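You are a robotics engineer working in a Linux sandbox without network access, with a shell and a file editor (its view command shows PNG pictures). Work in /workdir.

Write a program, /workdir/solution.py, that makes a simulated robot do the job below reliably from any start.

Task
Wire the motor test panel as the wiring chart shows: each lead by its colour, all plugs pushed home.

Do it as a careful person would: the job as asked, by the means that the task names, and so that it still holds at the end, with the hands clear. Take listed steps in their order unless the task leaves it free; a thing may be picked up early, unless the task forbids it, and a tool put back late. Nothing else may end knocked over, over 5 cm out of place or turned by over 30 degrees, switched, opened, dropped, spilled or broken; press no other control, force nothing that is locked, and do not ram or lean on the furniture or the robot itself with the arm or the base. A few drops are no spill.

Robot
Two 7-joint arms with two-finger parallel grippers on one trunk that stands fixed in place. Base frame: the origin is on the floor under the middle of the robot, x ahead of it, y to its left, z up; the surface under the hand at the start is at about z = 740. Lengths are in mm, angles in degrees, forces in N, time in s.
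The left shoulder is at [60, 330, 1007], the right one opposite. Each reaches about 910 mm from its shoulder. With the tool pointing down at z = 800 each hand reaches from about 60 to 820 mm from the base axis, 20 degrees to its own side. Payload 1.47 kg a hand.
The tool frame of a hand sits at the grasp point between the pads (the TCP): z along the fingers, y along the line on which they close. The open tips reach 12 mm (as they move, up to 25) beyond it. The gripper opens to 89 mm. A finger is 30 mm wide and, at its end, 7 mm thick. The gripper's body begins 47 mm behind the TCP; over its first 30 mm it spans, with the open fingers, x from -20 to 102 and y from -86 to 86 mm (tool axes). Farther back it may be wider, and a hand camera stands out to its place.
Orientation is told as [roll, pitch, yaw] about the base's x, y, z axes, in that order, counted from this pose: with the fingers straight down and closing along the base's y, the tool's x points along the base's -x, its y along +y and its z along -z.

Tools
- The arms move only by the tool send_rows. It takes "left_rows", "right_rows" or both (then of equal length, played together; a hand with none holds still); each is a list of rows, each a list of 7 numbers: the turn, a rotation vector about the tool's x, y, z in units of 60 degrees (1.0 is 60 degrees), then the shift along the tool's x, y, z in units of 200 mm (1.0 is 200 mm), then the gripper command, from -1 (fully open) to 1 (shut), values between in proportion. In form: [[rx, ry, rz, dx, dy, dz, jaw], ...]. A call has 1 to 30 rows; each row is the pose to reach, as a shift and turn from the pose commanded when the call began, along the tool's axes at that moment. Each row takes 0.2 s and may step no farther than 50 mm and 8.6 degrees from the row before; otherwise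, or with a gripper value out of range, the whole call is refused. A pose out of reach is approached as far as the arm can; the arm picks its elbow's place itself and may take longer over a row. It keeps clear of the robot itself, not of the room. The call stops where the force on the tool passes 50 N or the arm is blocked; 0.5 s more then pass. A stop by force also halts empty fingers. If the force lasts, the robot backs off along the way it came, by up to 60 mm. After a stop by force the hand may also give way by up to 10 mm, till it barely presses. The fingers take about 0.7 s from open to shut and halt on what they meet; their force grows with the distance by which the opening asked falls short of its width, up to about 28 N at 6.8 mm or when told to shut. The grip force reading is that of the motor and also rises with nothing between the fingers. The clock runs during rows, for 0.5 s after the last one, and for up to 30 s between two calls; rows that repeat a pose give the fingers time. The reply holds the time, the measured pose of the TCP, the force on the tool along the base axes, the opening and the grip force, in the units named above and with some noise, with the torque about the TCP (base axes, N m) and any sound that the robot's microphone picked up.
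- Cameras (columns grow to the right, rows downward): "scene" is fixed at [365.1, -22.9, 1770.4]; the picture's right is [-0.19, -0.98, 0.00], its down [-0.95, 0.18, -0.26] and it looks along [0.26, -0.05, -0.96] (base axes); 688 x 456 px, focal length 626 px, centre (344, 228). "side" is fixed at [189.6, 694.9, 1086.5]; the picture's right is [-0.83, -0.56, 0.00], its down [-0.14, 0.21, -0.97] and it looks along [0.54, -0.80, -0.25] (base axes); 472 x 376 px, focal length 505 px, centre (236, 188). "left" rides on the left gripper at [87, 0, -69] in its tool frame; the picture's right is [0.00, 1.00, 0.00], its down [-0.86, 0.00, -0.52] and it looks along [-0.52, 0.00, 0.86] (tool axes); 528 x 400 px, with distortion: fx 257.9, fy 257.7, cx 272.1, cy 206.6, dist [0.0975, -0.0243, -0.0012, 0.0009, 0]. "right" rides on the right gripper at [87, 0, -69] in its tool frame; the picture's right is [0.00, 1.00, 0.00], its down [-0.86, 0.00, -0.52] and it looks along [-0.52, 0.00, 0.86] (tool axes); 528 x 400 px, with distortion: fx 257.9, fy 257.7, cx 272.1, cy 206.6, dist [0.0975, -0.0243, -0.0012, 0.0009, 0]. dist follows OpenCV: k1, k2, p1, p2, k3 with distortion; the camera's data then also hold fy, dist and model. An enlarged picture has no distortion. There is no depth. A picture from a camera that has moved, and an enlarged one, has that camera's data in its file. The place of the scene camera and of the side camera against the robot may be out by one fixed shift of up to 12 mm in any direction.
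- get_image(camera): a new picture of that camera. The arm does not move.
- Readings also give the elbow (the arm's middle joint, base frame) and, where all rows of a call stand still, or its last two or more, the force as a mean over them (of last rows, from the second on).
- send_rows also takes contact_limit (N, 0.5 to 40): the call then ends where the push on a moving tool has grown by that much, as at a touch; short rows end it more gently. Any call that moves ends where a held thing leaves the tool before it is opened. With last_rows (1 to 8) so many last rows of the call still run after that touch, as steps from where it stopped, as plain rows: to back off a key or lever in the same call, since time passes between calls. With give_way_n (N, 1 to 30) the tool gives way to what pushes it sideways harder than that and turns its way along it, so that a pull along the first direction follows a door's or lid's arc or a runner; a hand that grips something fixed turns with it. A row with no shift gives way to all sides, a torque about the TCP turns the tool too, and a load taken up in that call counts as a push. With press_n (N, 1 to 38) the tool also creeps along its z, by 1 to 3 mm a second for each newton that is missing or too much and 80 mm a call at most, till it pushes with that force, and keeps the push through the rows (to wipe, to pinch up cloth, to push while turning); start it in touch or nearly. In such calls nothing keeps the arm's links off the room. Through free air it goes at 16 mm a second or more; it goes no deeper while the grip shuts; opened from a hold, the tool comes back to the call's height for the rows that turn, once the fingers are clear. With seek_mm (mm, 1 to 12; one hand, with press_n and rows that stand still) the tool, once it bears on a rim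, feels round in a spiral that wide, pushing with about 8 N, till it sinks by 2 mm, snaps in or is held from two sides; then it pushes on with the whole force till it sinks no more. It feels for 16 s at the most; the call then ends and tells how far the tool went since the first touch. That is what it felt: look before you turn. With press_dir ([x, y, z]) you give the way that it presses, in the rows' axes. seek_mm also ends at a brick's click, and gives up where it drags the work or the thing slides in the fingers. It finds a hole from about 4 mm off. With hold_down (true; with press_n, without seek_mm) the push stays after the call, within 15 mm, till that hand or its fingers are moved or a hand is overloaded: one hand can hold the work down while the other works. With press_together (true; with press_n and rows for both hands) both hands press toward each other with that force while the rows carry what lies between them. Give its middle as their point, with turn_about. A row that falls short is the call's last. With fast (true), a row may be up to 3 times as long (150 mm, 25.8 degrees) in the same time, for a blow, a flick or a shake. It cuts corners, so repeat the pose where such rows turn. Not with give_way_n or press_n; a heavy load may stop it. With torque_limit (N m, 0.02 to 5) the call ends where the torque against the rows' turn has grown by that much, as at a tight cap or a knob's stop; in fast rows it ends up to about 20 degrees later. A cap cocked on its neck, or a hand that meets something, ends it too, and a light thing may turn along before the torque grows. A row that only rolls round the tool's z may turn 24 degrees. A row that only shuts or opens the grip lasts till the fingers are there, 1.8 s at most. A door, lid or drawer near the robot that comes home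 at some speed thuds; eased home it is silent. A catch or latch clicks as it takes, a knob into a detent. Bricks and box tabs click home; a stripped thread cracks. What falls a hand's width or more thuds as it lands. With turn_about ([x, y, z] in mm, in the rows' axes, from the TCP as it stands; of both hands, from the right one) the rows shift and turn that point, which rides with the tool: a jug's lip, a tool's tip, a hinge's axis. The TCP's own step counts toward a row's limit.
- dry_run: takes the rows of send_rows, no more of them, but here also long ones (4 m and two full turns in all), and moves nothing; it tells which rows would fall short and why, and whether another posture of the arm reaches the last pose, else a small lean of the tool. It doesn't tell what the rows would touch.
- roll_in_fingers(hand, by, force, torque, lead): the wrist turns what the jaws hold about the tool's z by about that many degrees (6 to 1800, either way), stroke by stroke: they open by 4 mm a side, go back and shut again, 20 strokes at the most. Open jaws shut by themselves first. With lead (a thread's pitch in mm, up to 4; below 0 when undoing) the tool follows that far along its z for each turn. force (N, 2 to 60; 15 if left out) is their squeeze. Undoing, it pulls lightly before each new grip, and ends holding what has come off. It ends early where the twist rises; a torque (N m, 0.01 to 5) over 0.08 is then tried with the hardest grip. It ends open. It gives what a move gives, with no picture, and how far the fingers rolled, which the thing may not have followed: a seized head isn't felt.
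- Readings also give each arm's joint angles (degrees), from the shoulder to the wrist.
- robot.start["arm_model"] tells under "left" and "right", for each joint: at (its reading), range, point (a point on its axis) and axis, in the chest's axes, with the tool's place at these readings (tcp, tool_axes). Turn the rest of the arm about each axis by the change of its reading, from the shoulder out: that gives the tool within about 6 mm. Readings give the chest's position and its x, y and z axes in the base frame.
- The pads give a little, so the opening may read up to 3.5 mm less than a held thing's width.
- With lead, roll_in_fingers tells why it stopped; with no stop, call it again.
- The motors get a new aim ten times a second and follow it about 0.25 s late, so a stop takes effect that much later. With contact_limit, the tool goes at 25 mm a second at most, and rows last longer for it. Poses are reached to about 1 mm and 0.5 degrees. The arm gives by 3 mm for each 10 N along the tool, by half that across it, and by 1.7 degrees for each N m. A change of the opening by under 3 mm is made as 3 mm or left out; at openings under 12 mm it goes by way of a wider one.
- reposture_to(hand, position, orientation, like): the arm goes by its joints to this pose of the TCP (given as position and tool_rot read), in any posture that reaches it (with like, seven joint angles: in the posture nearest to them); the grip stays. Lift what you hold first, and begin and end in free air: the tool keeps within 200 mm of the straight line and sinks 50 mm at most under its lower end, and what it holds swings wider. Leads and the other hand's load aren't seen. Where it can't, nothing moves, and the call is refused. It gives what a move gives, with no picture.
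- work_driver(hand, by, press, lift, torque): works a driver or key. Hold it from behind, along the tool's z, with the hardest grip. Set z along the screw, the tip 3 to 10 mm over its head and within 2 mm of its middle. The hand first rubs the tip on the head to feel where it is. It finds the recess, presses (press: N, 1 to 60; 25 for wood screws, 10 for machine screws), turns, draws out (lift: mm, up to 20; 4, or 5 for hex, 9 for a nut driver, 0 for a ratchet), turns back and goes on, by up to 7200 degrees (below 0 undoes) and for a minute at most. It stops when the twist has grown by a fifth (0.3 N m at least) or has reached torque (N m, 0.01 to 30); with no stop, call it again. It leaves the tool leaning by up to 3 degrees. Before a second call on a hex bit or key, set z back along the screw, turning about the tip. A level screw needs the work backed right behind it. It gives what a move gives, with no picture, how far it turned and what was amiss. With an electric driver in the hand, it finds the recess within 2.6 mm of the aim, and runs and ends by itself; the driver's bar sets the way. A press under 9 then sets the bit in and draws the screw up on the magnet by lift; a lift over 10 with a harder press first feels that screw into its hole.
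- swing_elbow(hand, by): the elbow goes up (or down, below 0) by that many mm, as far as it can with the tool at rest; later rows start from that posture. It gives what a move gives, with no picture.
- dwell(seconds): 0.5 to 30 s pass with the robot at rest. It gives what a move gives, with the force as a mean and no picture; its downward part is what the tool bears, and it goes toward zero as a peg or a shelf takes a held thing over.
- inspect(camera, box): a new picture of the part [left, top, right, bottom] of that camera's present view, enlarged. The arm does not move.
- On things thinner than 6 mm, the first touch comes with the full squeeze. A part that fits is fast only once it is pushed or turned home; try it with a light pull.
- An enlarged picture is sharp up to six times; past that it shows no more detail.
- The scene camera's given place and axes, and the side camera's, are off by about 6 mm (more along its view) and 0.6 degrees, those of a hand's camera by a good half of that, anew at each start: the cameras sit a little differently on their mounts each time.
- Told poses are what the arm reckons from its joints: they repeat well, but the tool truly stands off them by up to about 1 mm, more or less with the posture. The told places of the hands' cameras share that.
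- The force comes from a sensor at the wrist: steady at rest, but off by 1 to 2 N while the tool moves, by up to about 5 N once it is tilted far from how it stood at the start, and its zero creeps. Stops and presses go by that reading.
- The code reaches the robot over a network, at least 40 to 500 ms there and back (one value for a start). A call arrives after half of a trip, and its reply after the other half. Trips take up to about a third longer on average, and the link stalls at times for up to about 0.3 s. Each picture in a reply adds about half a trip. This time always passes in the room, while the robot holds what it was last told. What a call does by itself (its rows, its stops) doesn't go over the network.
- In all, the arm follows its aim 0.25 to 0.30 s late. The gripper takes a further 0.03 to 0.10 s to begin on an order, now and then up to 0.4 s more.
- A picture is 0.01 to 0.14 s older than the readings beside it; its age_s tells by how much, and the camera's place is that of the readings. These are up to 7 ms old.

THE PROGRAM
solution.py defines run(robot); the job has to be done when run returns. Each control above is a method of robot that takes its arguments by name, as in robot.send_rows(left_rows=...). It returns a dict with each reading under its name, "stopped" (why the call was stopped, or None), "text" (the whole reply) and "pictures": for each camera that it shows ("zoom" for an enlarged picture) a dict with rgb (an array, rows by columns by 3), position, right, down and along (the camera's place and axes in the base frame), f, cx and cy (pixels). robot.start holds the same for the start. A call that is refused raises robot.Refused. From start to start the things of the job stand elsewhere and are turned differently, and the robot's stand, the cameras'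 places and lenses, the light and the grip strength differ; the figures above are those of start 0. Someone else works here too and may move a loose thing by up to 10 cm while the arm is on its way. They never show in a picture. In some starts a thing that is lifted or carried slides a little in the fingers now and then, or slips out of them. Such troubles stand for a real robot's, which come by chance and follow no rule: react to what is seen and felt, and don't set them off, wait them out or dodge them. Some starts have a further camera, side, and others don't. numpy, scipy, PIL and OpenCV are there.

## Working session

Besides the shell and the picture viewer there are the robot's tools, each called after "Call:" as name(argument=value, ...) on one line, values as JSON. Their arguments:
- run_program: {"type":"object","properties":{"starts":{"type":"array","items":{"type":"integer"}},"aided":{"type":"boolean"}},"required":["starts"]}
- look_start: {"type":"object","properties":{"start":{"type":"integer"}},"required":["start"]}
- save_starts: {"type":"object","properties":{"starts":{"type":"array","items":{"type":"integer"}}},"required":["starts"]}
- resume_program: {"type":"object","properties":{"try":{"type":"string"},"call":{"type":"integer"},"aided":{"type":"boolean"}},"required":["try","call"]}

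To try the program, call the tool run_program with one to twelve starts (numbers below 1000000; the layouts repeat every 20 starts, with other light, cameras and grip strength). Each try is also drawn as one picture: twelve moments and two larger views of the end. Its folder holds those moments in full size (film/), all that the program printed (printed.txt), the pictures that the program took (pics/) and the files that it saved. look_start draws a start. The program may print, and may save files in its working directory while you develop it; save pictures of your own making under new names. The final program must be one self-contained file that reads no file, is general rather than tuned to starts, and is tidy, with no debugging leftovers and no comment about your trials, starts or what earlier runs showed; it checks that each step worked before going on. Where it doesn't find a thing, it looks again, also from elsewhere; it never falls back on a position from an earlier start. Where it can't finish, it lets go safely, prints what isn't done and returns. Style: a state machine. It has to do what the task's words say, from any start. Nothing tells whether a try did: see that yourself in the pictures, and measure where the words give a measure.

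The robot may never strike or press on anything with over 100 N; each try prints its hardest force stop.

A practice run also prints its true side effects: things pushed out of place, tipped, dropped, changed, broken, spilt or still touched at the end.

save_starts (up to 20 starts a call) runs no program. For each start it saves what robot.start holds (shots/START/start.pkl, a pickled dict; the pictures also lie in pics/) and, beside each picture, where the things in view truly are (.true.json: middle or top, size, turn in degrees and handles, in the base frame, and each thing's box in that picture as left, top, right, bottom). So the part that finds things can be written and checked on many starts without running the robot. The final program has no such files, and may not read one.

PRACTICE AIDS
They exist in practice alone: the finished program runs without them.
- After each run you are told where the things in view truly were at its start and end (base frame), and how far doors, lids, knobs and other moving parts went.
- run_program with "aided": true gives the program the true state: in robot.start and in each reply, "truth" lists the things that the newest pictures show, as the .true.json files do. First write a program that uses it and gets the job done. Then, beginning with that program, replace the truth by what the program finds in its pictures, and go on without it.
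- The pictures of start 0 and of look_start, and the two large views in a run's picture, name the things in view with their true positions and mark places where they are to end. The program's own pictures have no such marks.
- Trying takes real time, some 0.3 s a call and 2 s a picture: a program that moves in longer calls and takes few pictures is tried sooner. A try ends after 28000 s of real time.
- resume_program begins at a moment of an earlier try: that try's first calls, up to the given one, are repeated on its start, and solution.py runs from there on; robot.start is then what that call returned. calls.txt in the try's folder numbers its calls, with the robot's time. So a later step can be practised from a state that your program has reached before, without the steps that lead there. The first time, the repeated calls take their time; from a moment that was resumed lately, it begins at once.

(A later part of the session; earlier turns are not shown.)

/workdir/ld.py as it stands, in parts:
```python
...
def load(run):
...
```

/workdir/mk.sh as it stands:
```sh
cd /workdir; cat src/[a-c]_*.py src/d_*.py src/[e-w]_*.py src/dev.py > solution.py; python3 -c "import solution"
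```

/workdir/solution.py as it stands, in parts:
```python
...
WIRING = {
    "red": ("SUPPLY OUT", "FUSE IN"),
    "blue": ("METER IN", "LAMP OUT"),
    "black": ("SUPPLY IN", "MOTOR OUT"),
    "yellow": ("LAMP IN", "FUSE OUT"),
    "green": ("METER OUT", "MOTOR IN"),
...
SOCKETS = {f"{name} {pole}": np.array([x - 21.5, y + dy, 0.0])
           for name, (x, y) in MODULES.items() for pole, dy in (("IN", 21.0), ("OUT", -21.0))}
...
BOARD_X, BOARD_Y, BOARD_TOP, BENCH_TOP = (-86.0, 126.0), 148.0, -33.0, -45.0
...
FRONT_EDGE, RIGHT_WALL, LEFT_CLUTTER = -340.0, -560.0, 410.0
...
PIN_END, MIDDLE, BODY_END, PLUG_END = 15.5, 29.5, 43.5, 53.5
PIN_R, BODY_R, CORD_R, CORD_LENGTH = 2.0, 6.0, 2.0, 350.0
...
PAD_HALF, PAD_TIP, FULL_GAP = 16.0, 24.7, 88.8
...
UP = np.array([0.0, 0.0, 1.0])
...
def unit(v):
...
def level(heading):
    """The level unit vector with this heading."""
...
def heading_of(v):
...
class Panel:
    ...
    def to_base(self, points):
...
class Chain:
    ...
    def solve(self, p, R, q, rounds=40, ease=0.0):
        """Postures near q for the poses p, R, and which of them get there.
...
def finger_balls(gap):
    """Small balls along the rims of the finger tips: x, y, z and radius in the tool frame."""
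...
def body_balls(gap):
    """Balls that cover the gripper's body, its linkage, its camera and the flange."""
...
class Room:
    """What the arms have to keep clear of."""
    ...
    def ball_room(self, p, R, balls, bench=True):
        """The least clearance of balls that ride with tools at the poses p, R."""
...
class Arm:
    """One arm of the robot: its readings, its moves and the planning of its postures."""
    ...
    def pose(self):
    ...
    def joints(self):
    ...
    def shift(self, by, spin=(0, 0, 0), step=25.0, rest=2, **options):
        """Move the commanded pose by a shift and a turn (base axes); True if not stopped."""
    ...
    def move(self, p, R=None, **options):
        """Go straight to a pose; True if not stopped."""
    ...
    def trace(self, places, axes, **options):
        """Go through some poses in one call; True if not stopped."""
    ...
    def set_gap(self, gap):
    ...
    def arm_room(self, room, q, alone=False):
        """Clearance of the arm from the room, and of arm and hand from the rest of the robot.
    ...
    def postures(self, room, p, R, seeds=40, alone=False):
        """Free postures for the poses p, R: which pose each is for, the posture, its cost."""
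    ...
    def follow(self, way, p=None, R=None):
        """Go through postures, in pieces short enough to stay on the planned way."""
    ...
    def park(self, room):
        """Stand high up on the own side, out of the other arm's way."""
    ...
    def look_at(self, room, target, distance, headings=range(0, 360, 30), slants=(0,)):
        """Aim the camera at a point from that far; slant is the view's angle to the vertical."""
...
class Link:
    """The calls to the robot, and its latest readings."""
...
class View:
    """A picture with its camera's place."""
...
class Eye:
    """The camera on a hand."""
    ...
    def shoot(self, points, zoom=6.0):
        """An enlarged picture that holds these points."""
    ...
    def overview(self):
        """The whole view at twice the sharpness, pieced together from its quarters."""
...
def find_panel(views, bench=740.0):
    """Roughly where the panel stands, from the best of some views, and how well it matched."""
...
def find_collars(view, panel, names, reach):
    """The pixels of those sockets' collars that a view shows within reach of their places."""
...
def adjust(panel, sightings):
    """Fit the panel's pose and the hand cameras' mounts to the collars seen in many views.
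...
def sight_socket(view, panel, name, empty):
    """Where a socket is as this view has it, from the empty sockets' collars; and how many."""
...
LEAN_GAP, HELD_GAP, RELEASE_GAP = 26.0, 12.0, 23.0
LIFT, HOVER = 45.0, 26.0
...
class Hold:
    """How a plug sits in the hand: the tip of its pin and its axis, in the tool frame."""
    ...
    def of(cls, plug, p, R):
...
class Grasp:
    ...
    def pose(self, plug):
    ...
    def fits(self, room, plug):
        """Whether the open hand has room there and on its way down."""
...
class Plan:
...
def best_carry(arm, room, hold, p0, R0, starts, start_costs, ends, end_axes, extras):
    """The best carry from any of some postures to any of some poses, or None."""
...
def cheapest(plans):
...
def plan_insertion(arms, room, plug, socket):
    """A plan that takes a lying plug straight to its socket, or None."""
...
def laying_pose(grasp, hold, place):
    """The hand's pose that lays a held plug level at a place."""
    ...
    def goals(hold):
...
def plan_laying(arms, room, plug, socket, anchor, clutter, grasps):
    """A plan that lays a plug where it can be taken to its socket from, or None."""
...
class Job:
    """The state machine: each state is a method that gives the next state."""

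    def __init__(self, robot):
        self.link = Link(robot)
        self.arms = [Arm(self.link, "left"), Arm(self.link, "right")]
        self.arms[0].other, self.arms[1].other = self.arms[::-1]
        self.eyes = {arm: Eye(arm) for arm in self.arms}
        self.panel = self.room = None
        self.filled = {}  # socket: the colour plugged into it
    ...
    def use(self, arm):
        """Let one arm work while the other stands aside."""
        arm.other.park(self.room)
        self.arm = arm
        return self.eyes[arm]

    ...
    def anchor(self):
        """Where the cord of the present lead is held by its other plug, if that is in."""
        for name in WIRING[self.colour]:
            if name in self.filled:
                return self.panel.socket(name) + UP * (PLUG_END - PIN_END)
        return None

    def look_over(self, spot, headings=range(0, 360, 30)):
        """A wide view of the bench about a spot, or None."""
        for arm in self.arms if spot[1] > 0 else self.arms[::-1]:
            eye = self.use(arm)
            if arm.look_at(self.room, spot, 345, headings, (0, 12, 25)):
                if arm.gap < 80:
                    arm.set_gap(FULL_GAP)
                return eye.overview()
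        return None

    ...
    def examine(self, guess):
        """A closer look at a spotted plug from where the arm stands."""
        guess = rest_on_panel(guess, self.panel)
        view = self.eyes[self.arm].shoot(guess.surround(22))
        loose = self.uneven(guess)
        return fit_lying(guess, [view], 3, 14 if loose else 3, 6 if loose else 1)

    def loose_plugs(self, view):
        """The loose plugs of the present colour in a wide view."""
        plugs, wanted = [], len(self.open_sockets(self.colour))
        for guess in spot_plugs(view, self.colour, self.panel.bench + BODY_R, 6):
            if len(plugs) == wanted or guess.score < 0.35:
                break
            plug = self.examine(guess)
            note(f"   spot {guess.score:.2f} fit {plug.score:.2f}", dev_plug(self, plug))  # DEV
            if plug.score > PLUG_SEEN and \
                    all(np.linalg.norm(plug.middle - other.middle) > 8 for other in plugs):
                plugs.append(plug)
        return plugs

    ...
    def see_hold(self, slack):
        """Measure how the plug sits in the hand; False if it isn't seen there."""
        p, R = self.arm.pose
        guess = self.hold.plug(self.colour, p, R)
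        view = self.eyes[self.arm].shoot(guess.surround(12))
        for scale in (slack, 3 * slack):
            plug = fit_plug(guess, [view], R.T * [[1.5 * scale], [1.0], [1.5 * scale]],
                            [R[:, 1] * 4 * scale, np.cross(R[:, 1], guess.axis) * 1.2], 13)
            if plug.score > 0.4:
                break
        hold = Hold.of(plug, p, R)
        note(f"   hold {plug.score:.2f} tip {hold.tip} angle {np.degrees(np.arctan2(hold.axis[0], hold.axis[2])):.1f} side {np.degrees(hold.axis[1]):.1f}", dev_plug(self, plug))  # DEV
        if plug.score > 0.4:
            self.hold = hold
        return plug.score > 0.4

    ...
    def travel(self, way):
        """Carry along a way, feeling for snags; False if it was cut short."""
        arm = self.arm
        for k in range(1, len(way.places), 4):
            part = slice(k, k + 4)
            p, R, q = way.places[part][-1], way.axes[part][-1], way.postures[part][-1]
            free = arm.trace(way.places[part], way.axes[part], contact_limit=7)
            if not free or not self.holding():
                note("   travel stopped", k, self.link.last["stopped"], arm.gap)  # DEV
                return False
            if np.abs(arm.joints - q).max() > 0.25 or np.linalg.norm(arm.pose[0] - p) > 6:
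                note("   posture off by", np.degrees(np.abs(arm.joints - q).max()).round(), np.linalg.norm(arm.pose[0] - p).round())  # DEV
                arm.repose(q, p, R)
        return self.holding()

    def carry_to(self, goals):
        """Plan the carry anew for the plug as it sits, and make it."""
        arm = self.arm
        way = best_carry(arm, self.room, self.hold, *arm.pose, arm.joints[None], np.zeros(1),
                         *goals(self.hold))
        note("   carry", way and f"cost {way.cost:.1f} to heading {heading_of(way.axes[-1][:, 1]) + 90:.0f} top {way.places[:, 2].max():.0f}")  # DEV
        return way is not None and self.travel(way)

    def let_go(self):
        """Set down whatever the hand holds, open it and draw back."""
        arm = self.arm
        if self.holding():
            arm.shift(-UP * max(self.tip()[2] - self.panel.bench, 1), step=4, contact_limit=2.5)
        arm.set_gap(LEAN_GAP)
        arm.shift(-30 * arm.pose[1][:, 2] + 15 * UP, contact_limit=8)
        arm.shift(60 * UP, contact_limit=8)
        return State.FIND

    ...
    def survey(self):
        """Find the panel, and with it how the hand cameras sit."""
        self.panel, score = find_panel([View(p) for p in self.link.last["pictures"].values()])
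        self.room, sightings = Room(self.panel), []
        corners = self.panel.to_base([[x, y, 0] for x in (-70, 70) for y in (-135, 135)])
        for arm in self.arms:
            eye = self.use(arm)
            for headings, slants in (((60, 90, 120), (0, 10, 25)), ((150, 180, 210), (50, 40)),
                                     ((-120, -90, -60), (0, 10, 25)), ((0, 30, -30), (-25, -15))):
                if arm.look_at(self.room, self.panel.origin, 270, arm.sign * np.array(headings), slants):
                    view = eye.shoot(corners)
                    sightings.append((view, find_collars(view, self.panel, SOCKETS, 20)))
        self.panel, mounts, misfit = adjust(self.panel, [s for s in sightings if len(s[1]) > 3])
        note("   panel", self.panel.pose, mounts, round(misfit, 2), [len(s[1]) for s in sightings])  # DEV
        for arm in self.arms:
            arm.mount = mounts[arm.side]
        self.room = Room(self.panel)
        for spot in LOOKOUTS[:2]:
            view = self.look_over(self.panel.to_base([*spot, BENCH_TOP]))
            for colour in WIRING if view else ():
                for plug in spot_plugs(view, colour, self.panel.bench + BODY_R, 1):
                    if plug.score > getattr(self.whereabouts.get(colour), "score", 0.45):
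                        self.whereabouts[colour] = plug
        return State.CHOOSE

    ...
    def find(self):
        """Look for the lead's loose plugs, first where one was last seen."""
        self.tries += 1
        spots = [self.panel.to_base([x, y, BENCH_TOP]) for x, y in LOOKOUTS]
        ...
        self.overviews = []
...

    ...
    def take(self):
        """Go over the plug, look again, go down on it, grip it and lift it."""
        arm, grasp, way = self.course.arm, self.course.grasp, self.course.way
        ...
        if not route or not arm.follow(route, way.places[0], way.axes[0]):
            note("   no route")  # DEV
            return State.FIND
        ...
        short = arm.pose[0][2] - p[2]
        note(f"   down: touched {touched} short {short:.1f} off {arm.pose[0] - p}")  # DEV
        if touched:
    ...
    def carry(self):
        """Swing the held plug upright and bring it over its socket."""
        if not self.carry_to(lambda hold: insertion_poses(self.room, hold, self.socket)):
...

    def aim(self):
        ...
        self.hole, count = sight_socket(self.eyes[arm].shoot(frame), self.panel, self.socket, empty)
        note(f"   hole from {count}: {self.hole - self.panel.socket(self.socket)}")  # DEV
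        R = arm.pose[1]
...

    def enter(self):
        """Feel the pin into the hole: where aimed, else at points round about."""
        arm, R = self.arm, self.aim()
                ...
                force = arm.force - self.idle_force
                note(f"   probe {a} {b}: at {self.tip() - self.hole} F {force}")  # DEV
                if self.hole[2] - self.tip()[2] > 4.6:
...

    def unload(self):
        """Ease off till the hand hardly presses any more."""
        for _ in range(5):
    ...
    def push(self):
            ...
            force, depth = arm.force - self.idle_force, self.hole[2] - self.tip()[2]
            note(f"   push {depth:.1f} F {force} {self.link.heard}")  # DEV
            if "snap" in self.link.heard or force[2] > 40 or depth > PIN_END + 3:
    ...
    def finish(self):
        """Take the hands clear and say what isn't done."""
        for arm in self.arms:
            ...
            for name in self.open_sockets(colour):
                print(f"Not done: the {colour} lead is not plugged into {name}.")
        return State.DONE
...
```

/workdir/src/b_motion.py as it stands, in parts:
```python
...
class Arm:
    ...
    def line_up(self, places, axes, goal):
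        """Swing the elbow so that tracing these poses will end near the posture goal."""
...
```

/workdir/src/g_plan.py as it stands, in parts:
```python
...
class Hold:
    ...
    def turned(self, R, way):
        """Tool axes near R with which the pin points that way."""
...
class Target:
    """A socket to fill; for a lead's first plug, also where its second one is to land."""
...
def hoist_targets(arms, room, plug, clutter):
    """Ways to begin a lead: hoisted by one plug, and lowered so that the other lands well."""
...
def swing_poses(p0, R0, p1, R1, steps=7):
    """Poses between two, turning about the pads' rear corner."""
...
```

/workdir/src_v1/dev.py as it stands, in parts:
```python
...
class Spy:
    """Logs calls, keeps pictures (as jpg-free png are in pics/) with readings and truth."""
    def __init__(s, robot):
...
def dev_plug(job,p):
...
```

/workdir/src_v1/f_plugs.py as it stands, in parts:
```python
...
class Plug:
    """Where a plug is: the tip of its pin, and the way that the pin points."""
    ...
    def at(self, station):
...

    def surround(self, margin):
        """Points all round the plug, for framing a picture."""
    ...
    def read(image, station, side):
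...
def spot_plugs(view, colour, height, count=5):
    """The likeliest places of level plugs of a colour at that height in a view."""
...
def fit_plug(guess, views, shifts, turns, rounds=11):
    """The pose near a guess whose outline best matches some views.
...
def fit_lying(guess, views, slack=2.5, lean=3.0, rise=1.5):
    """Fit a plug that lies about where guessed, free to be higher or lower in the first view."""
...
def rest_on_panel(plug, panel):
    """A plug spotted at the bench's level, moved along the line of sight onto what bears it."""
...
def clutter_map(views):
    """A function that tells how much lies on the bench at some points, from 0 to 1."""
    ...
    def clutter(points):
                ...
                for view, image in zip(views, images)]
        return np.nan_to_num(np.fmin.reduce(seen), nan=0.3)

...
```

```bash
cd /workdir && cat > src/h_job.py <<'E'
# ---------------------------------------------------------------- the job

class State(Enum):
    SURVEY = auto()
    CHOOSE = auto()
    FIND = auto()
    PLAN = auto()
    TAKE = auto()
    LAY = auto()
    REGRASP = auto()
    CARRY = auto()
    ENTER = auto()
    PUSH = auto()
    SEAT = auto()
    PULL = auto()
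    RELEASE = auto()
    LET_GO = auto()
    CHECK = auto()
    FINISH = auto()
    DONE = auto()


LOOKOUTS = [(-100, -250), (-100, 250), (-190, 0), (70, -330), (70, 330), (-10, 0),
            (-200, -380), (-200, 380)]
PROBES = [(0, 0), (2.6, 0), (-2.6, 0), (1.3, 2), (-1.3, -2), (-1.3, 2), (1.3, -2), (5.2, 0),
          (-5.2, 0), (3.9, 2), (-3.9, -2), (3.9, -2), (-3.9, 2)]
PLUG_SEEN = 0.55
SHOULDER = BODY_END - PIN_END + 0.7  # the pads' height on a plug that is home


def note(*words):  # DEV
    print(*words)  # DEV


class Job:
    """The state machine: each state is a method that gives the next state."""

    def __init__(self, robot):
        self.link = Link(robot)
        self.arms = [Arm(self.link, "left"), Arm(self.link, "right")]
        self.arms[0].other, self.arms[1].other = self.arms[::-1]
        self.eyes = {arm: Eye(arm) for arm in self.arms}
        self.panel = self.room = None
        self.filled = set()  # the sockets with a plug in them
        self.whereabouts = {}  # colour: where a loose plug of it was last seen or expected
        self.rounds = dict.fromkeys(WIRING, 0)  # how often each lead was put off
        self.colour = self.arm = self.course = self.hold = None
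        self.overviews, self.plugs = [], []
        self.tries, self.pulls = 0, 0
        self.misses = []  # the places and grasps that failed on the present lead
        self.hole = self.idle_force = self.body_grip = None

    def run(self, state=State.SURVEY):
        while state is not State.DONE:
            dev_state(self, state)  # DEV
            state = getattr(self, state.name.lower())()

    # Helpers

    @property
    def socket(self):
        return self.course.target.socket

    def settle_on(self, panel):
        self.panel, self.room = panel, Room(panel, self.filled)
        for arm in self.arms:
            arm.chain.wall = panel.to_base([0, RIGHT_WALL, 0])[1]

    def use(self, arm):
        """Let one arm work while the other stands aside."""
        arm.other.park(self.room)
        self.arm = arm
        return self.eyes[arm]

    def open_sockets(self, colour):
        return [name for name in WIRING[colour] if name not in self.filled]

    def anchor(self):
        """Where the cord of the present lead is held by its other plug, if that is in."""
        for name in WIRING[self.colour]:
            if name in self.filled:
                return self.panel.socket(name) + UP * (PLUG_END - PIN_END)
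        return None

    def look_over(self, spot):
        """A wide view of the bench about a spot, or None."""
        for arm in self.arms if spot[1] > 0 else self.arms[::-1]:
            eye = self.use(arm)
            if arm.look_at(self.room, spot, 345, slants=(0, 12, 25)):
                if arm.gap < 80:
                    arm.set_gap(FULL_GAP)
                return eye.overview()
        return None

    def flat(self, plug):
        """Whether a plug lies level on the bench."""
        ends = plug.at([PIN_END, BODY_END])[:, 2] - self.panel.bench - BODY_R
        return np.abs(ends).max() < 2.6 and abs(plug.axis[2]) < 0.09

    def by_panel(self, plug):
        return self.room.distance(plug.at([0, MIDDLE, PLUG_END])).min() < 10

    def look_twice(self, guess, baseline):
        """Two enlarged pictures of a plug, with a side step between them."""
        arm, eye = self.arm, self.eyes[self.arm]
        views = [eye.shoot(guess.surround(24))]
        p, R = arm.pose
        steps = np.outer([1, -1], unit(np.cross(guess.axis, UP))) * baseline + UP * 12
        q, reached = arm.chain.solve(p + steps, R, [arm.joints] * 2, 6)
        hand = np.vstack([body_balls(arm.gap), finger_balls(arm.gap)])
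        clear = np.minimum(self.room.ball_room(p + steps, np.array([R, R]), hand),
                           arm.arm_room(self.room, q)) * reached
        if clear.max() > 10:
            arm.shift(steps[clear.argmax()], contact_limit=5)
            views.append(eye.shoot(guess.surround(24)))
        return views, steps[clear.argmax()] * (len(views) - 1)

    def examine(self, guess):
        """A closer look at a spotted plug from where the arm stands."""
        guess = rest_on_panel(guess, self.panel)
        view = self.eyes[self.arm].shoot(guess.surround(22))
        if not self.by_panel(guess):
            return fit_lying(guess, [view], 3, 3, 1)
        plug = fit_lying(guess, [view], 3, 14, 6)
        if plug.score < PLUG_SEEN - 0.15:
            return plug
        views, step = self.look_twice(plug, 70)
        self.arm.shift(-step)
        return fit_lying(plug, views, 2, 16, 11)

    def loose_plugs(self, view):
        """The loose plugs of the present colour in a wide view."""
        plugs, wanted = [], len(self.open_sockets(self.colour))
        for guess in spot_plugs(view, self.colour, self.panel.bench + BODY_R, 6):
            if len(plugs) == wanted or guess.score < 0.35:
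                break
            plug = self.examine(guess)
            note(f"   spot {guess.score:.2f} fit {plug.score:.2f}", dev_plug(self, plug))  # DEV
            if plug.score > PLUG_SEEN and \
                    all(np.linalg.norm(plug.middle - other.middle) > 8 for other in plugs):
                plugs.append(plug)
        return plugs

    def untried(self, plug, grasps):
        """Those grasps that haven't failed yet on a plug where it lies."""
        failed = [grasp for at, grasp in self.misses if np.linalg.norm(at - plug.middle) < 12]
        return [grasp for grasp in grasps
                if not any(grasp.leaning == other.leaning and grasp.station == other.station
                           for other in failed)]

    def holding(self):
        return 9.5 < self.arm.gap < 14.5

    def grip(self, grasp, plug):
        """Go down on a plug from just above it, grip it and lift it; True if it is held."""
        arm = self.arm
        p, R = grasp.pose(plug)
        touched = not arm.move(p - UP * (3 if grasp.leaning else 0), R, step=1.2,
                               contact_limit=3, rest=0)
        short = arm.pose[0][2] - p[2]
        note(f"   down: touched {touched} short {short:.1f} off {arm.pose[0] - p}")  # DEV
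        if short > (2.2 if grasp.leaning else 5):
            return False
        if touched and grasp.leaning:
            plug = Plug(plug.colour, plug.tip + UP * (short + 1.0), plug.axis)
        if touched:
            arm.shift(UP * 0.8)
        arm.set_gap(0)
        self.hold = Hold.of(plug, *arm.pose)
        self.hold.tip[1] = self.hold.axis[1] = 0
        note("   gap", arm.gap)  # DEV
        return 10.3 < arm.gap < (12.9 if grasp.leaning else 14) \
            and arm.shift(UP * LIFT, step=5, contact_limit=7) and self.holding() \
            and self.see_hold()

    def see_hold(self):
        """Measure how the plug sits in the hand; False if it isn't seen there."""
        p, R = self.arm.pose
        guess = self.hold.plug(self.colour, p, R)
        view = self.eyes[self.arm].shoot(guess.surround(14))
        along, side = guess.axis, R[:, 1]
        across = np.cross(along, side)
        plug = fit_plug(guess, [view], [3 * along, side, 0.15 * across], [0.3 * side, across], 13)
        free = fit_plug(guess, [view], [5 * along, side, 3 * across], [9 * side, across], 13)
        h = Hold.of(free, p, R); note(f"   hold {plug.score:.2f} moved {(plug.tip - guess.tip) @ np.array([along, side, across]).T} free {free.score:.2f} {(free.tip - guess.tip) @ np.array([along, side, across]).T} a{np.degrees(np.arctan2(h.axis[0], h.axis[2])):.0f}", dev_plug(self, plug))  # DEV
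        if free.score > plug.score + 0.08:
            plug = free
        if plug.score > 0.35:
            self.hold = Hold.of(plug, p, R)
        return plug.score > 0.35

    def tip(self):
        p, R = self.arm.pose
        return p + R @ self.hold.tip

    def put_tip(self, target):
        for _ in range(3):
            self.arm.shift(target - self.tip(), step=4)
            if np.linalg.norm(target - self.tip()) < 0.45:
                break

    def travel(self, way):
        """Carry along a way, feeling for snags; after one, go back to its start."""
        arm = self.arm
        for k in range(1, len(way.places), 4):
            part = way.part(slice(k, k + 4))
            arm.line_up(part.places, part.axes, part.postures[-1])
            free = arm.trace(part.places, part.axes, contact_limit=7)
            if not self.holding():
                note("   lost it", k, self.link.last["stopped"], arm.gap)  # DEV
                return False
            if not free or np.linalg.norm(arm.pose[0] - part.places[-1]) > 10:
                note("   travel stopped", k, self.link.last["stopped"], arm.force, arm.pose[0] - part.places[-1])  # DEV
                for back in range(k, 0, -4):
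                    part = way.part(np.arange(back - 1, max(back - 5, -1), -1))
                    if not arm.trace(part.places, part.axes, contact_limit=10):
                        break
                return False
        return True

    def pressing(self):
        """The force on the hand since it last stood free."""
        return self.arm.force - self.idle_force

    def unload(self):
        """Ease off till the hand hardly presses any more."""
        for _ in range(6):
            force = self.pressing()
            if np.linalg.norm(force) < 3:
                break
            self.arm.shift(force * [0.3, 0.3, 0.5], step=6)

    def aim(self):
        """Measure plug and socket from one place, and stand the plug upright over the hole."""
        arm = self.arm
        empty = [name for name in SOCKETS if name not in self.filled
                 and np.linalg.norm(SOCKETS[name] - SOCKETS[self.socket]) < 125]
        frame = np.array([self.panel.socket(name) for name in empty])[:, None] \
            + 16 * level(np.arange(0.0, 360.0, 90.0))
        self.hole, count = sight_socket(self.eyes[arm].shoot(frame), self.panel, self.socket, empty)
        note(f"   hole from {count}: {self.hole - self.panel.socket(self.socket)}")  # DEV
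        R = self.hold.turned(arm.pose[1], -UP)
        arm.move(self.hole + UP * 10 - R @ self.hold.tip, R, step=8)

    def feel_collar(self):
        """Find the height of the socket's top by touching its collar beside the hole."""
        arm = self.arm
        for side in np.outer([4.5, -4.5], arm.pose[1][:, 1]):
            arm.shift(self.hole + side + UP * 7 - self.tip(), step=4)
            touched = not arm.shift(-UP * 11, step=1.1, contact_limit=2.5)
            height = self.tip()[2] - self.hole[2]
            note(f"   collar: touched {touched} at {height:.1f} abs {self.tip()[2]:.1f} F {arm.force}")  # DEV
            arm.shift(UP * (3 - min(height, 0)))
            if touched and abs(height) < 2:
                self.hole[2] += height
                return

    def stir(self, radius):
        """Sweep the pin round just over the collar, to push cords off it."""
        arm = self.arm
        self.put_tip(self.hole + UP * 1.0)
        p, R = arm.pose
        steps = np.arange(1, 28)
        ways = level(heading_of(R[:, 1]) + 30.0 * steps)
        radii = np.interp(steps, [0, 1, 14], [0, 3, radius])
        balls = np.vstack([finger_balls(HELD_GAP), body_balls(HELD_GAP), self.hold.balls()[1:]])
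        for _ in range(12):
            places = p + ways * radii[:, None]
            radii[self.room.ball_room(places, np.tile(R, (27, 1, 1)), balls) < 1.5] *= 0.85
        free = arm.trace([*places, p], [R] * 28, contact_limit=5)
        note(f"   stir free {free} radii {radii[-12:].min():.0f}..{radii.max():.0f}")  # DEV

    # States

    def survey(self):
        """Find the panel, and with it how the hand cameras sit."""
        self.settle_on(find_panel([View(p) for p in self.link.last["pictures"].values()])[0])
        sightings = []
        corners = self.panel.to_base([[x, y, 0] for x in (-70, 70) for y in (-135, 135)])
        for arm in self.arms:
            eye = self.use(arm)
            for distance, headings, slants in ((310, (60, 90, 120), (0, 10, 25)),
                                               (225, (150, 180, 210), (50, 40)),
                                               (270, (-120, -90, -60), (0, 10, 25)),
                                               (270, (0, 30, -30), (-25, -15))):
                if arm.look_at(self.room, self.panel.origin, distance,
                               arm.sign * np.array(headings), slants):
                    view = eye.shoot(corners)
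                    sightings.append((view, find_collars(view, self.panel, SOCKETS, 20)))
        panel, mounts, misfit = adjust(self.panel, [s for s in sightings if len(s[1]) > 3])
        note("   panel", panel.pose, mounts, round(misfit, 2), [len(s[1]) for s in sightings])  # DEV
        self.settle_on(panel)
        for arm in self.arms:
            arm.mount = mounts[arm.side]
        for spot in LOOKOUTS[:2]:
            view = self.look_over(self.panel.to_base([*spot, BENCH_TOP]))
            for colour in WIRING if view else ():
                for plug in spot_plugs(view, colour, self.panel.bench + BODY_R, 1):
                    if plug.score > getattr(self.whereabouts.get(colour), "score", 0.45):
                        self.whereabouts[colour] = plug
        return State.CHOOSE

    def choose(self):
        """Take up the next plug: the present lead's other one, or a new lead's first."""
        colours = [c for c in WIRING if self.open_sockets(c) and self.rounds[c] < 2]
        if not colours:
            return State.CHECK
        self.colour = min(colours, key=lambda c: (self.rounds[c], len(self.open_sockets(c))))
        self.tries, self.misses = 0, []
        return State.FIND

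    def find(self):
        """Look for the lead's loose plugs, first where one was last seen."""
        self.tries += 1
        spots = [self.panel.to_base([x, y, BENCH_TOP]) for x, y in LOOKOUTS]
        if self.colour in self.whereabouts:
            last = self.whereabouts[self.colour].at(PLUG_END)
            spots.sort(key=lambda spot: np.linalg.norm(spot - last))
            spots.insert(0, np.array([*last[:2], self.panel.bench]))
        self.overviews = []
        for spot in spots if self.tries <= 7 else ():
            view = self.look_over(spot)
            self.overviews += [view] if view else []
            self.plugs = self.loose_plugs(view) if view else []
            if self.plugs:
                return State.PLAN
        self.rounds[self.colour] += 1
        return State.CHOOSE

    def plan(self):
        """Choose a plug, an arm and a grasp: straight to a socket, or to a better place."""
        clutter, anchor = clutter_map(self.overviews), self.anchor()
        targets = [Target(name, cost=12) for name in self.open_sockets(self.colour)]
        if anchor is None:
            targets = hoist_targets(self.arms, self.room, self.plugs[0], clutter)[:3] + targets
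        best = None
        for target in targets:
            for plug in self.plugs:
                if not best or best.way.cost > target.cost + 2:
                    grasps = self.untried(plug, LEANING) if self.flat(plug) else []
                    best = cheapest([best, plan_insertion(self.arms, self.room, plug, target, grasps)])
        for target in targets:
            for plug in self.plugs:
                if not best or best.way.cost > target.cost + 6.5:
                    plan = plan_laying(self.arms, self.room, plug, target, anchor, clutter,
                                       self.untried(plug, FROM_ABOVE))
                    if plan:
                        plan.way.cost += 2
                    best = cheapest([best, plan])
        if not best:
            return State.FIND
        self.course, self.whereabouts[self.colour] = best, best.plug
        c = best; note("   plan", c.arm.side, c.grasp, f"cost {c.way.cost:.1f} ({c.target.cost:.1f})", c.plug.middle, round(heading_of(c.plug.axis)), "->", c.place and (c.place.middle, round(heading_of(c.place.axis)), bool(c.regrasp)), c.target.socket, c.target.landing and (c.target.landing.middle, round(heading_of(c.target.landing.axis))))  # DEV
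        return State.TAKE

    def take(self):
        """Go over the plug, look again, go down on it, grip it and lift it."""
        course = self.course
        arm, grasp, way = course.arm, course.grasp, course.way
        self.use(arm)
        arm.set_gap(grasp.gap)
        _, route = arm.route(self.room, way.postures[:1], np.zeros(1))
        if not route or not arm.follow(route, way.places[0], way.axes[0]):
            note("   no route")  # DEV
            arm.park(self.room)
            return State.FIND
        views, _ = self.look_twice(course.plug, 30)
        plug = fit_lying(course.plug, views, 3, 8, 5)
        note(f"   refit {plug.score:.2f} moved {plug.middle - course.plug.middle} flat {self.flat(plug)}", dev_plug(self, plug))  # DEV
        if plug.score < PLUG_SEEN - 0.1:
            return State.FIND
        if self.flat(plug):
            plug = plug.levelled()
        if np.linalg.norm(plug.tip - course.plug.tip) > 15 or not grasp.fits(self.room, plug) \
                or (grasp.leaning and not self.flat(plug)):
            self.tries += 1
            self.plugs = [plug]
            return State.PLAN if self.tries <= 7 else State.FIND
        p, R = grasp.pose(plug)
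        arm.move(p + UP * 25, R)
        if arm.move(p + UP * 7, R, contact_limit=4, step=4, rest=0) and self.grip(grasp, plug):
            return State.LAY if course.place else State.CARRY
        self.misses.append((plug.middle, grasp))
        return State.LET_GO

    def lay(self):
        """Lay the held plug at the chosen place, with its cord trailing."""
        arm, course = self.arm, self.course
        if not self.travel(course.way):
            self.misses.append((course.plug.middle, course.grasp))
            return State.LET_GO
        p, R = laying_pose(course.grasp, self.hold, course.place)
        if arm.move(p + UP * 7, R, step=5, contact_limit=5, rest=0):
            arm.move(p - UP * 3, R, step=1.5, contact_limit=2.5, rest=0)
        self.whereabouts[self.colour] = course.place
        short = arm.pose[0][2] - p[2]
        note(f"   laid: short {short:.1f}")  # DEV
        if course.regrasp and short < 4 and self.holding():
            return State.REGRASP
        return State.LET_GO

    def regrasp(self):
        """With the plug loose between the fingers, swing over to the leaning grasp."""
        arm, grasp = self.arm, self.course.regrasp
        plug = self.hold.plug(self.colour, *arm.pose).levelled()
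        arm.set_gap(CAGE_GAP)
        p, R = grasp.pose(plug)
        free = arm.trace(*swing_poses(*arm.pose, p + UP * 1.5, R), contact_limit=4)
        if not free:
            arm.shift(UP * 4)
            free = arm.trace(*swing_poses(*arm.pose, p + UP * 5, R), contact_limit=5)
        seen = fit_plug(plug, [self.eyes[arm].shoot(plug.surround(16))],
                        [5 * plug.axis, 2 * R[:, 1]], [8 * UP], 13)
        note(f"   swung: free {free} {seen.score:.2f} moved {(seen.tip - plug.tip) @ np.array([plug.axis, R[:, 1]]).T}", dev_plug(self, seen))  # DEV
        if not free or seen.score < 0.35:
            return State.LET_GO
        plug.tip = plug.tip + plug.axis * ((seen.middle - plug.middle) @ plug.axis)
        arm.shift((grasp.pose(plug)[0] - arm.pose[0]) * [1, 1, 0] + UP, step=3, contact_limit=4)
        if self.grip(grasp, plug):
            return State.CARRY
        self.misses.append((plug.middle, grasp))
        return State.LET_GO

    def carry(self):
        """Swing the held plug upright and bring it over its socket."""
        arm, target = self.arm, self.course.target
        way = best_carry(arm, self.room, self.hold, *arm.pose, arm.joints[None], np.zeros(1),
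                         target.goals(self.room, self.hold))
        note("   carry", way and f"cost {way.cost:.1f} to heading {heading_of(way.axes[-1][:, 1]) + 90:.0f} top {way.places[:, 2].max():.0f}")  # DEV
        if not way or not self.travel(way):
            return State.LET_GO
        self.whereabouts[self.colour] = target.landing or self.course.plug
        self.pulls = 0
        return State.ENTER

    def enter(self):
        """Feel the pin into the hole: where aimed, else at points round about."""
        arm = self.arm
        if not self.see_hold():
            return State.LET_GO
        self.aim()
        self.feel_collar()
        self.stir(11 + 9 * self.pulls)
        out, side = unit(arm.pose[1][:, 0] * [1, 1, 0]), arm.pose[1][:, 1]
        for a, b in PROBES:
            self.put_tip(self.hole + a * out + b * side + UP * 2)
            self.idle_force = arm.force
            arm.shift(-UP * 5, step=1.25, contact_limit=4)
            for _ in range(5):
                force = self.pressing()
                note(f"   probe {a} {b}: at {self.tip() - self.hole} F {force}")  # DEV
                if self.hole[2] - self.tip()[2] > 4.6:
                    return State.PUSH
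                if force[2] > 7:
                    break
                arm.shift([*0.3 * force[:2], -np.clip((8.5 - force[2]) * 0.7, 1, 3)], step=4)
            self.eyes[arm].shoot(self.hole + 14 * np.vstack([np.eye(3), -np.eye(3)]))  # DEV
            self.unload()
            arm.shift(UP * (self.hole[2] + 2 - self.tip()[2]))
            if not self.holding():
                break
        return State.LET_GO

    def push(self):
        """Push the plug most of the way in, yielding sideways so that the pin doesn't jam."""
        self.link.heard = ""
        for _ in range(25):
            force, depth = self.pressing(), self.hole[2] - self.tip()[2]
            if force[2] > 19 or depth > 11.5:
                break
            self.arm.shift([*0.35 * force[:2], -3])
        note(f"   push {depth:.1f} F {force} {self.link.heard}")  # DEV
        self.unload()
        return State.SEAT

    def seat(self):
        """Take the plug by its neck and press on its shoulder, then see that it stays down."""
        arm = self.arm
        self.body_grip = arm.pose[0] - self.tip() * UP

        def height():
            p, R = arm.pose
            return (p + R @ FRONT_CORNER)[2] - self.hole[2] - SHOULDER

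        p, R = arm.pose
        arm.set_gap(RELEASE_GAP)
        arm.shift(self.tip() + UP * (BODY_END + 5) - R @ FRONT_CORNER - p, step=5)
        for _ in range(3):
            self.idle_force = arm.force
            arm.set_gap(0)
            note(f"   neck gap {arm.gap} at {height():.1f}")  # DEV
            if arm.gap < 10:
                break
            arm.set_gap(RELEASE_GAP)
            arm.shift(UP * 4)
        for _ in range(30):
            force = self.pressing()
            if force[2] > (25 if height() < 1.2 else 37) or height() < -4:
                break
            arm.shift([*0.35 * force[:2], -3.5 if force[2] < 22 else -2.5], step=2)
        pressed = height()
        self.unload()
        proud = height()
        note(f"   seat: pressed {pressed:.1f} F {force} eased {proud:.1f} {self.link.heard} gap {arm.gap}")  # DEV
        if proud > 1.8 and self.pulls < 3:
            self.eyes[arm].shoot(self.hole + 22 * np.vstack([np.eye(3), -np.eye(3)]))  # DEV
            self.body_grip = self.body_grip + UP * (self.hole[2] - PIN_END + proud)
            return State.PULL
        return State.RELEASE

    def pull(self):
        """Draw a plug that won't stay home out again, to clear its socket once more."""
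        arm = self.arm
        self.pulls += 1
        arm.set_gap(RELEASE_GAP)
        arm.move(self.body_grip, step=4, contact_limit=5)
        self.idle_force = arm.force
        arm.set_gap(0)
        for _ in range(30):
            force = self.pressing()
            note(f"   pull {self.tip()[2] - self.hole[2]:.1f} F {force} gap {arm.gap}")  # DEV
            if self.tip()[2] > self.hole[2] + 12 or not self.holding():
                break
            arm.shift([*0.35 * force[:2], 3.5])
        if not self.holding():
            return State.RELEASE
        arm.shift(self.hole + UP * HOVER - self.tip(), step=5, contact_limit=5)
        return State.ENTER

    def release(self):
        """Let go of the plug and draw back."""
        arm = self.arm
        arm.set_gap(RELEASE_GAP)
        back = -arm.pose[1][:, 2]
        free = arm.shift(25 * back, step=5, contact_limit=4)
        guess = Plug(self.colour, self.hole - UP * PIN_END, -UP)
        self.eyes[arm].shoot(guess.surround(20))  # DEV
        free = free and arm.shift(45 * back + 75 * UP, step=5, contact_limit=4)
        note(f"   released free {free}", dev_plug(self, guess))  # DEV
        self.link.robot.get_image(camera="scene")  # DEV
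        self.filled.add(self.socket)
        self.settle_on(self.panel)
        return State.CHOOSE

    def let_go(self):
        """Set down whatever the hand holds, open it and draw back."""
        arm = self.arm
        if self.holding():
            arm.shift(-UP * max(self.tip()[2] - self.panel.bench - 3, 1), step=4, contact_limit=2.5)
            self.whereabouts[self.colour] = self.hold.plug(self.colour, *arm.pose)
        arm.set_gap(OPEN_GAP)
        arm.shift(-30 * arm.pose[1][:, 2] + 15 * UP, contact_limit=8)
        arm.shift(60 * UP, contact_limit=8)
        return State.FIND

    def check(self):
        return State.FINISH

    def finish(self):
        """Take the hands clear and say what isn't done."""
        for arm in self.arms:
            arm.park(self.room)
        for colour in WIRING:
            for name in self.open_sockets(colour):
                print(f"Not done: the {colour} lead is not plugged into {name}.")
        return State.DONE


def run(robot):
    return dev_run(robot)  # DEV
    Job(robot).run()


E
python3 - <<'E'
s=open('src/f_plugs.py').read()
s=s.replace('''    def surround(self, margin):''','''    def levelled(self):
        axis = unit(self.axis * [1, 1, 0])
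        return Plug(self.colour, self.middle + MIDDLE * axis, axis, self.score, self.views)

    def surround(self, margin):''')
s=s.replace('''        return np.nan_to_num(np.fmin.reduce(seen), nan=0.3)''','''        return np.nan_to_num(np.fmin.reduce([points[..., 0] * np.nan, *seen]), nan=0.3)''')
open('src/f_plugs.py','w').write(s)
s=open('src/dev.py').read()
s+='''

class _P(_pk.Pickler):
    def persistent_id(s,o):
        if isinstance(o,type) and globals().get(o.__name__) is o and o.__module__==Job.__module__: return o.__name__
        if isinstance(o,Spy): return 'SPY'
        if isinstance(o,np.ndarray) and o.dtype==np.uint8 and o.ndim==3: return 'PIC'
class _U(_pk.Unpickler):
    def persistent_load(s,n): return s.spy if n=='SPY' else None if n=='PIC' else globals()[n]
def dev_state(job,state):
    import io
    spy=job.link.robot; spy.tag=state.name
    print(f"-- {job.link.last['time']:.0f}s #{spy.n} {state.name} {job.colour} [{_tm.time()-spy.t0:.0f}]",flush=True)
    b=io.BytesIO(); _P(b).dump(job)
    with open('states.pk','ab') as o: _pk.dump((spy.n,state.name,b.getvalue()),o)
    if spy.n>DEV_LIMIT: raise SystemExit('too many calls')
def dev_states(run):
    out=[]
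    with open(f'/workdir/runs/{run}/states.pk','rb') as f:
        while True:
            try: out.append(_pk.load(f))
            except EOFError: return out
def dev_load(blob,spy):
    import io
    u=_U(io.BytesIO(blob)); u.spy=spy; job=u.load(); job.overviews=[]; return job
DEV_LIMIT=2500
def dev_run(robot):
    spy=Spy(robot)
    try:
        if 'arm_model' in robot.start: return Job(spy).run()
        run,n,name=open('/workdir/resume.txt').read().split()
        blob=[b for k,s,b in dev_states(run) if k==int(n) and s==name][0]
        job=dev_load(blob,spy); spy.n=int(n); spy.last=job.link.last
        job.run(State[name])
    except SystemExit as e: print(e)
'''
open('src/dev.py','w').write(s)
E
sh mk.sh; python3 -m pyflakes solution.py 2>&1 | head
```

```text
python3.13: No module named pyflakes
```

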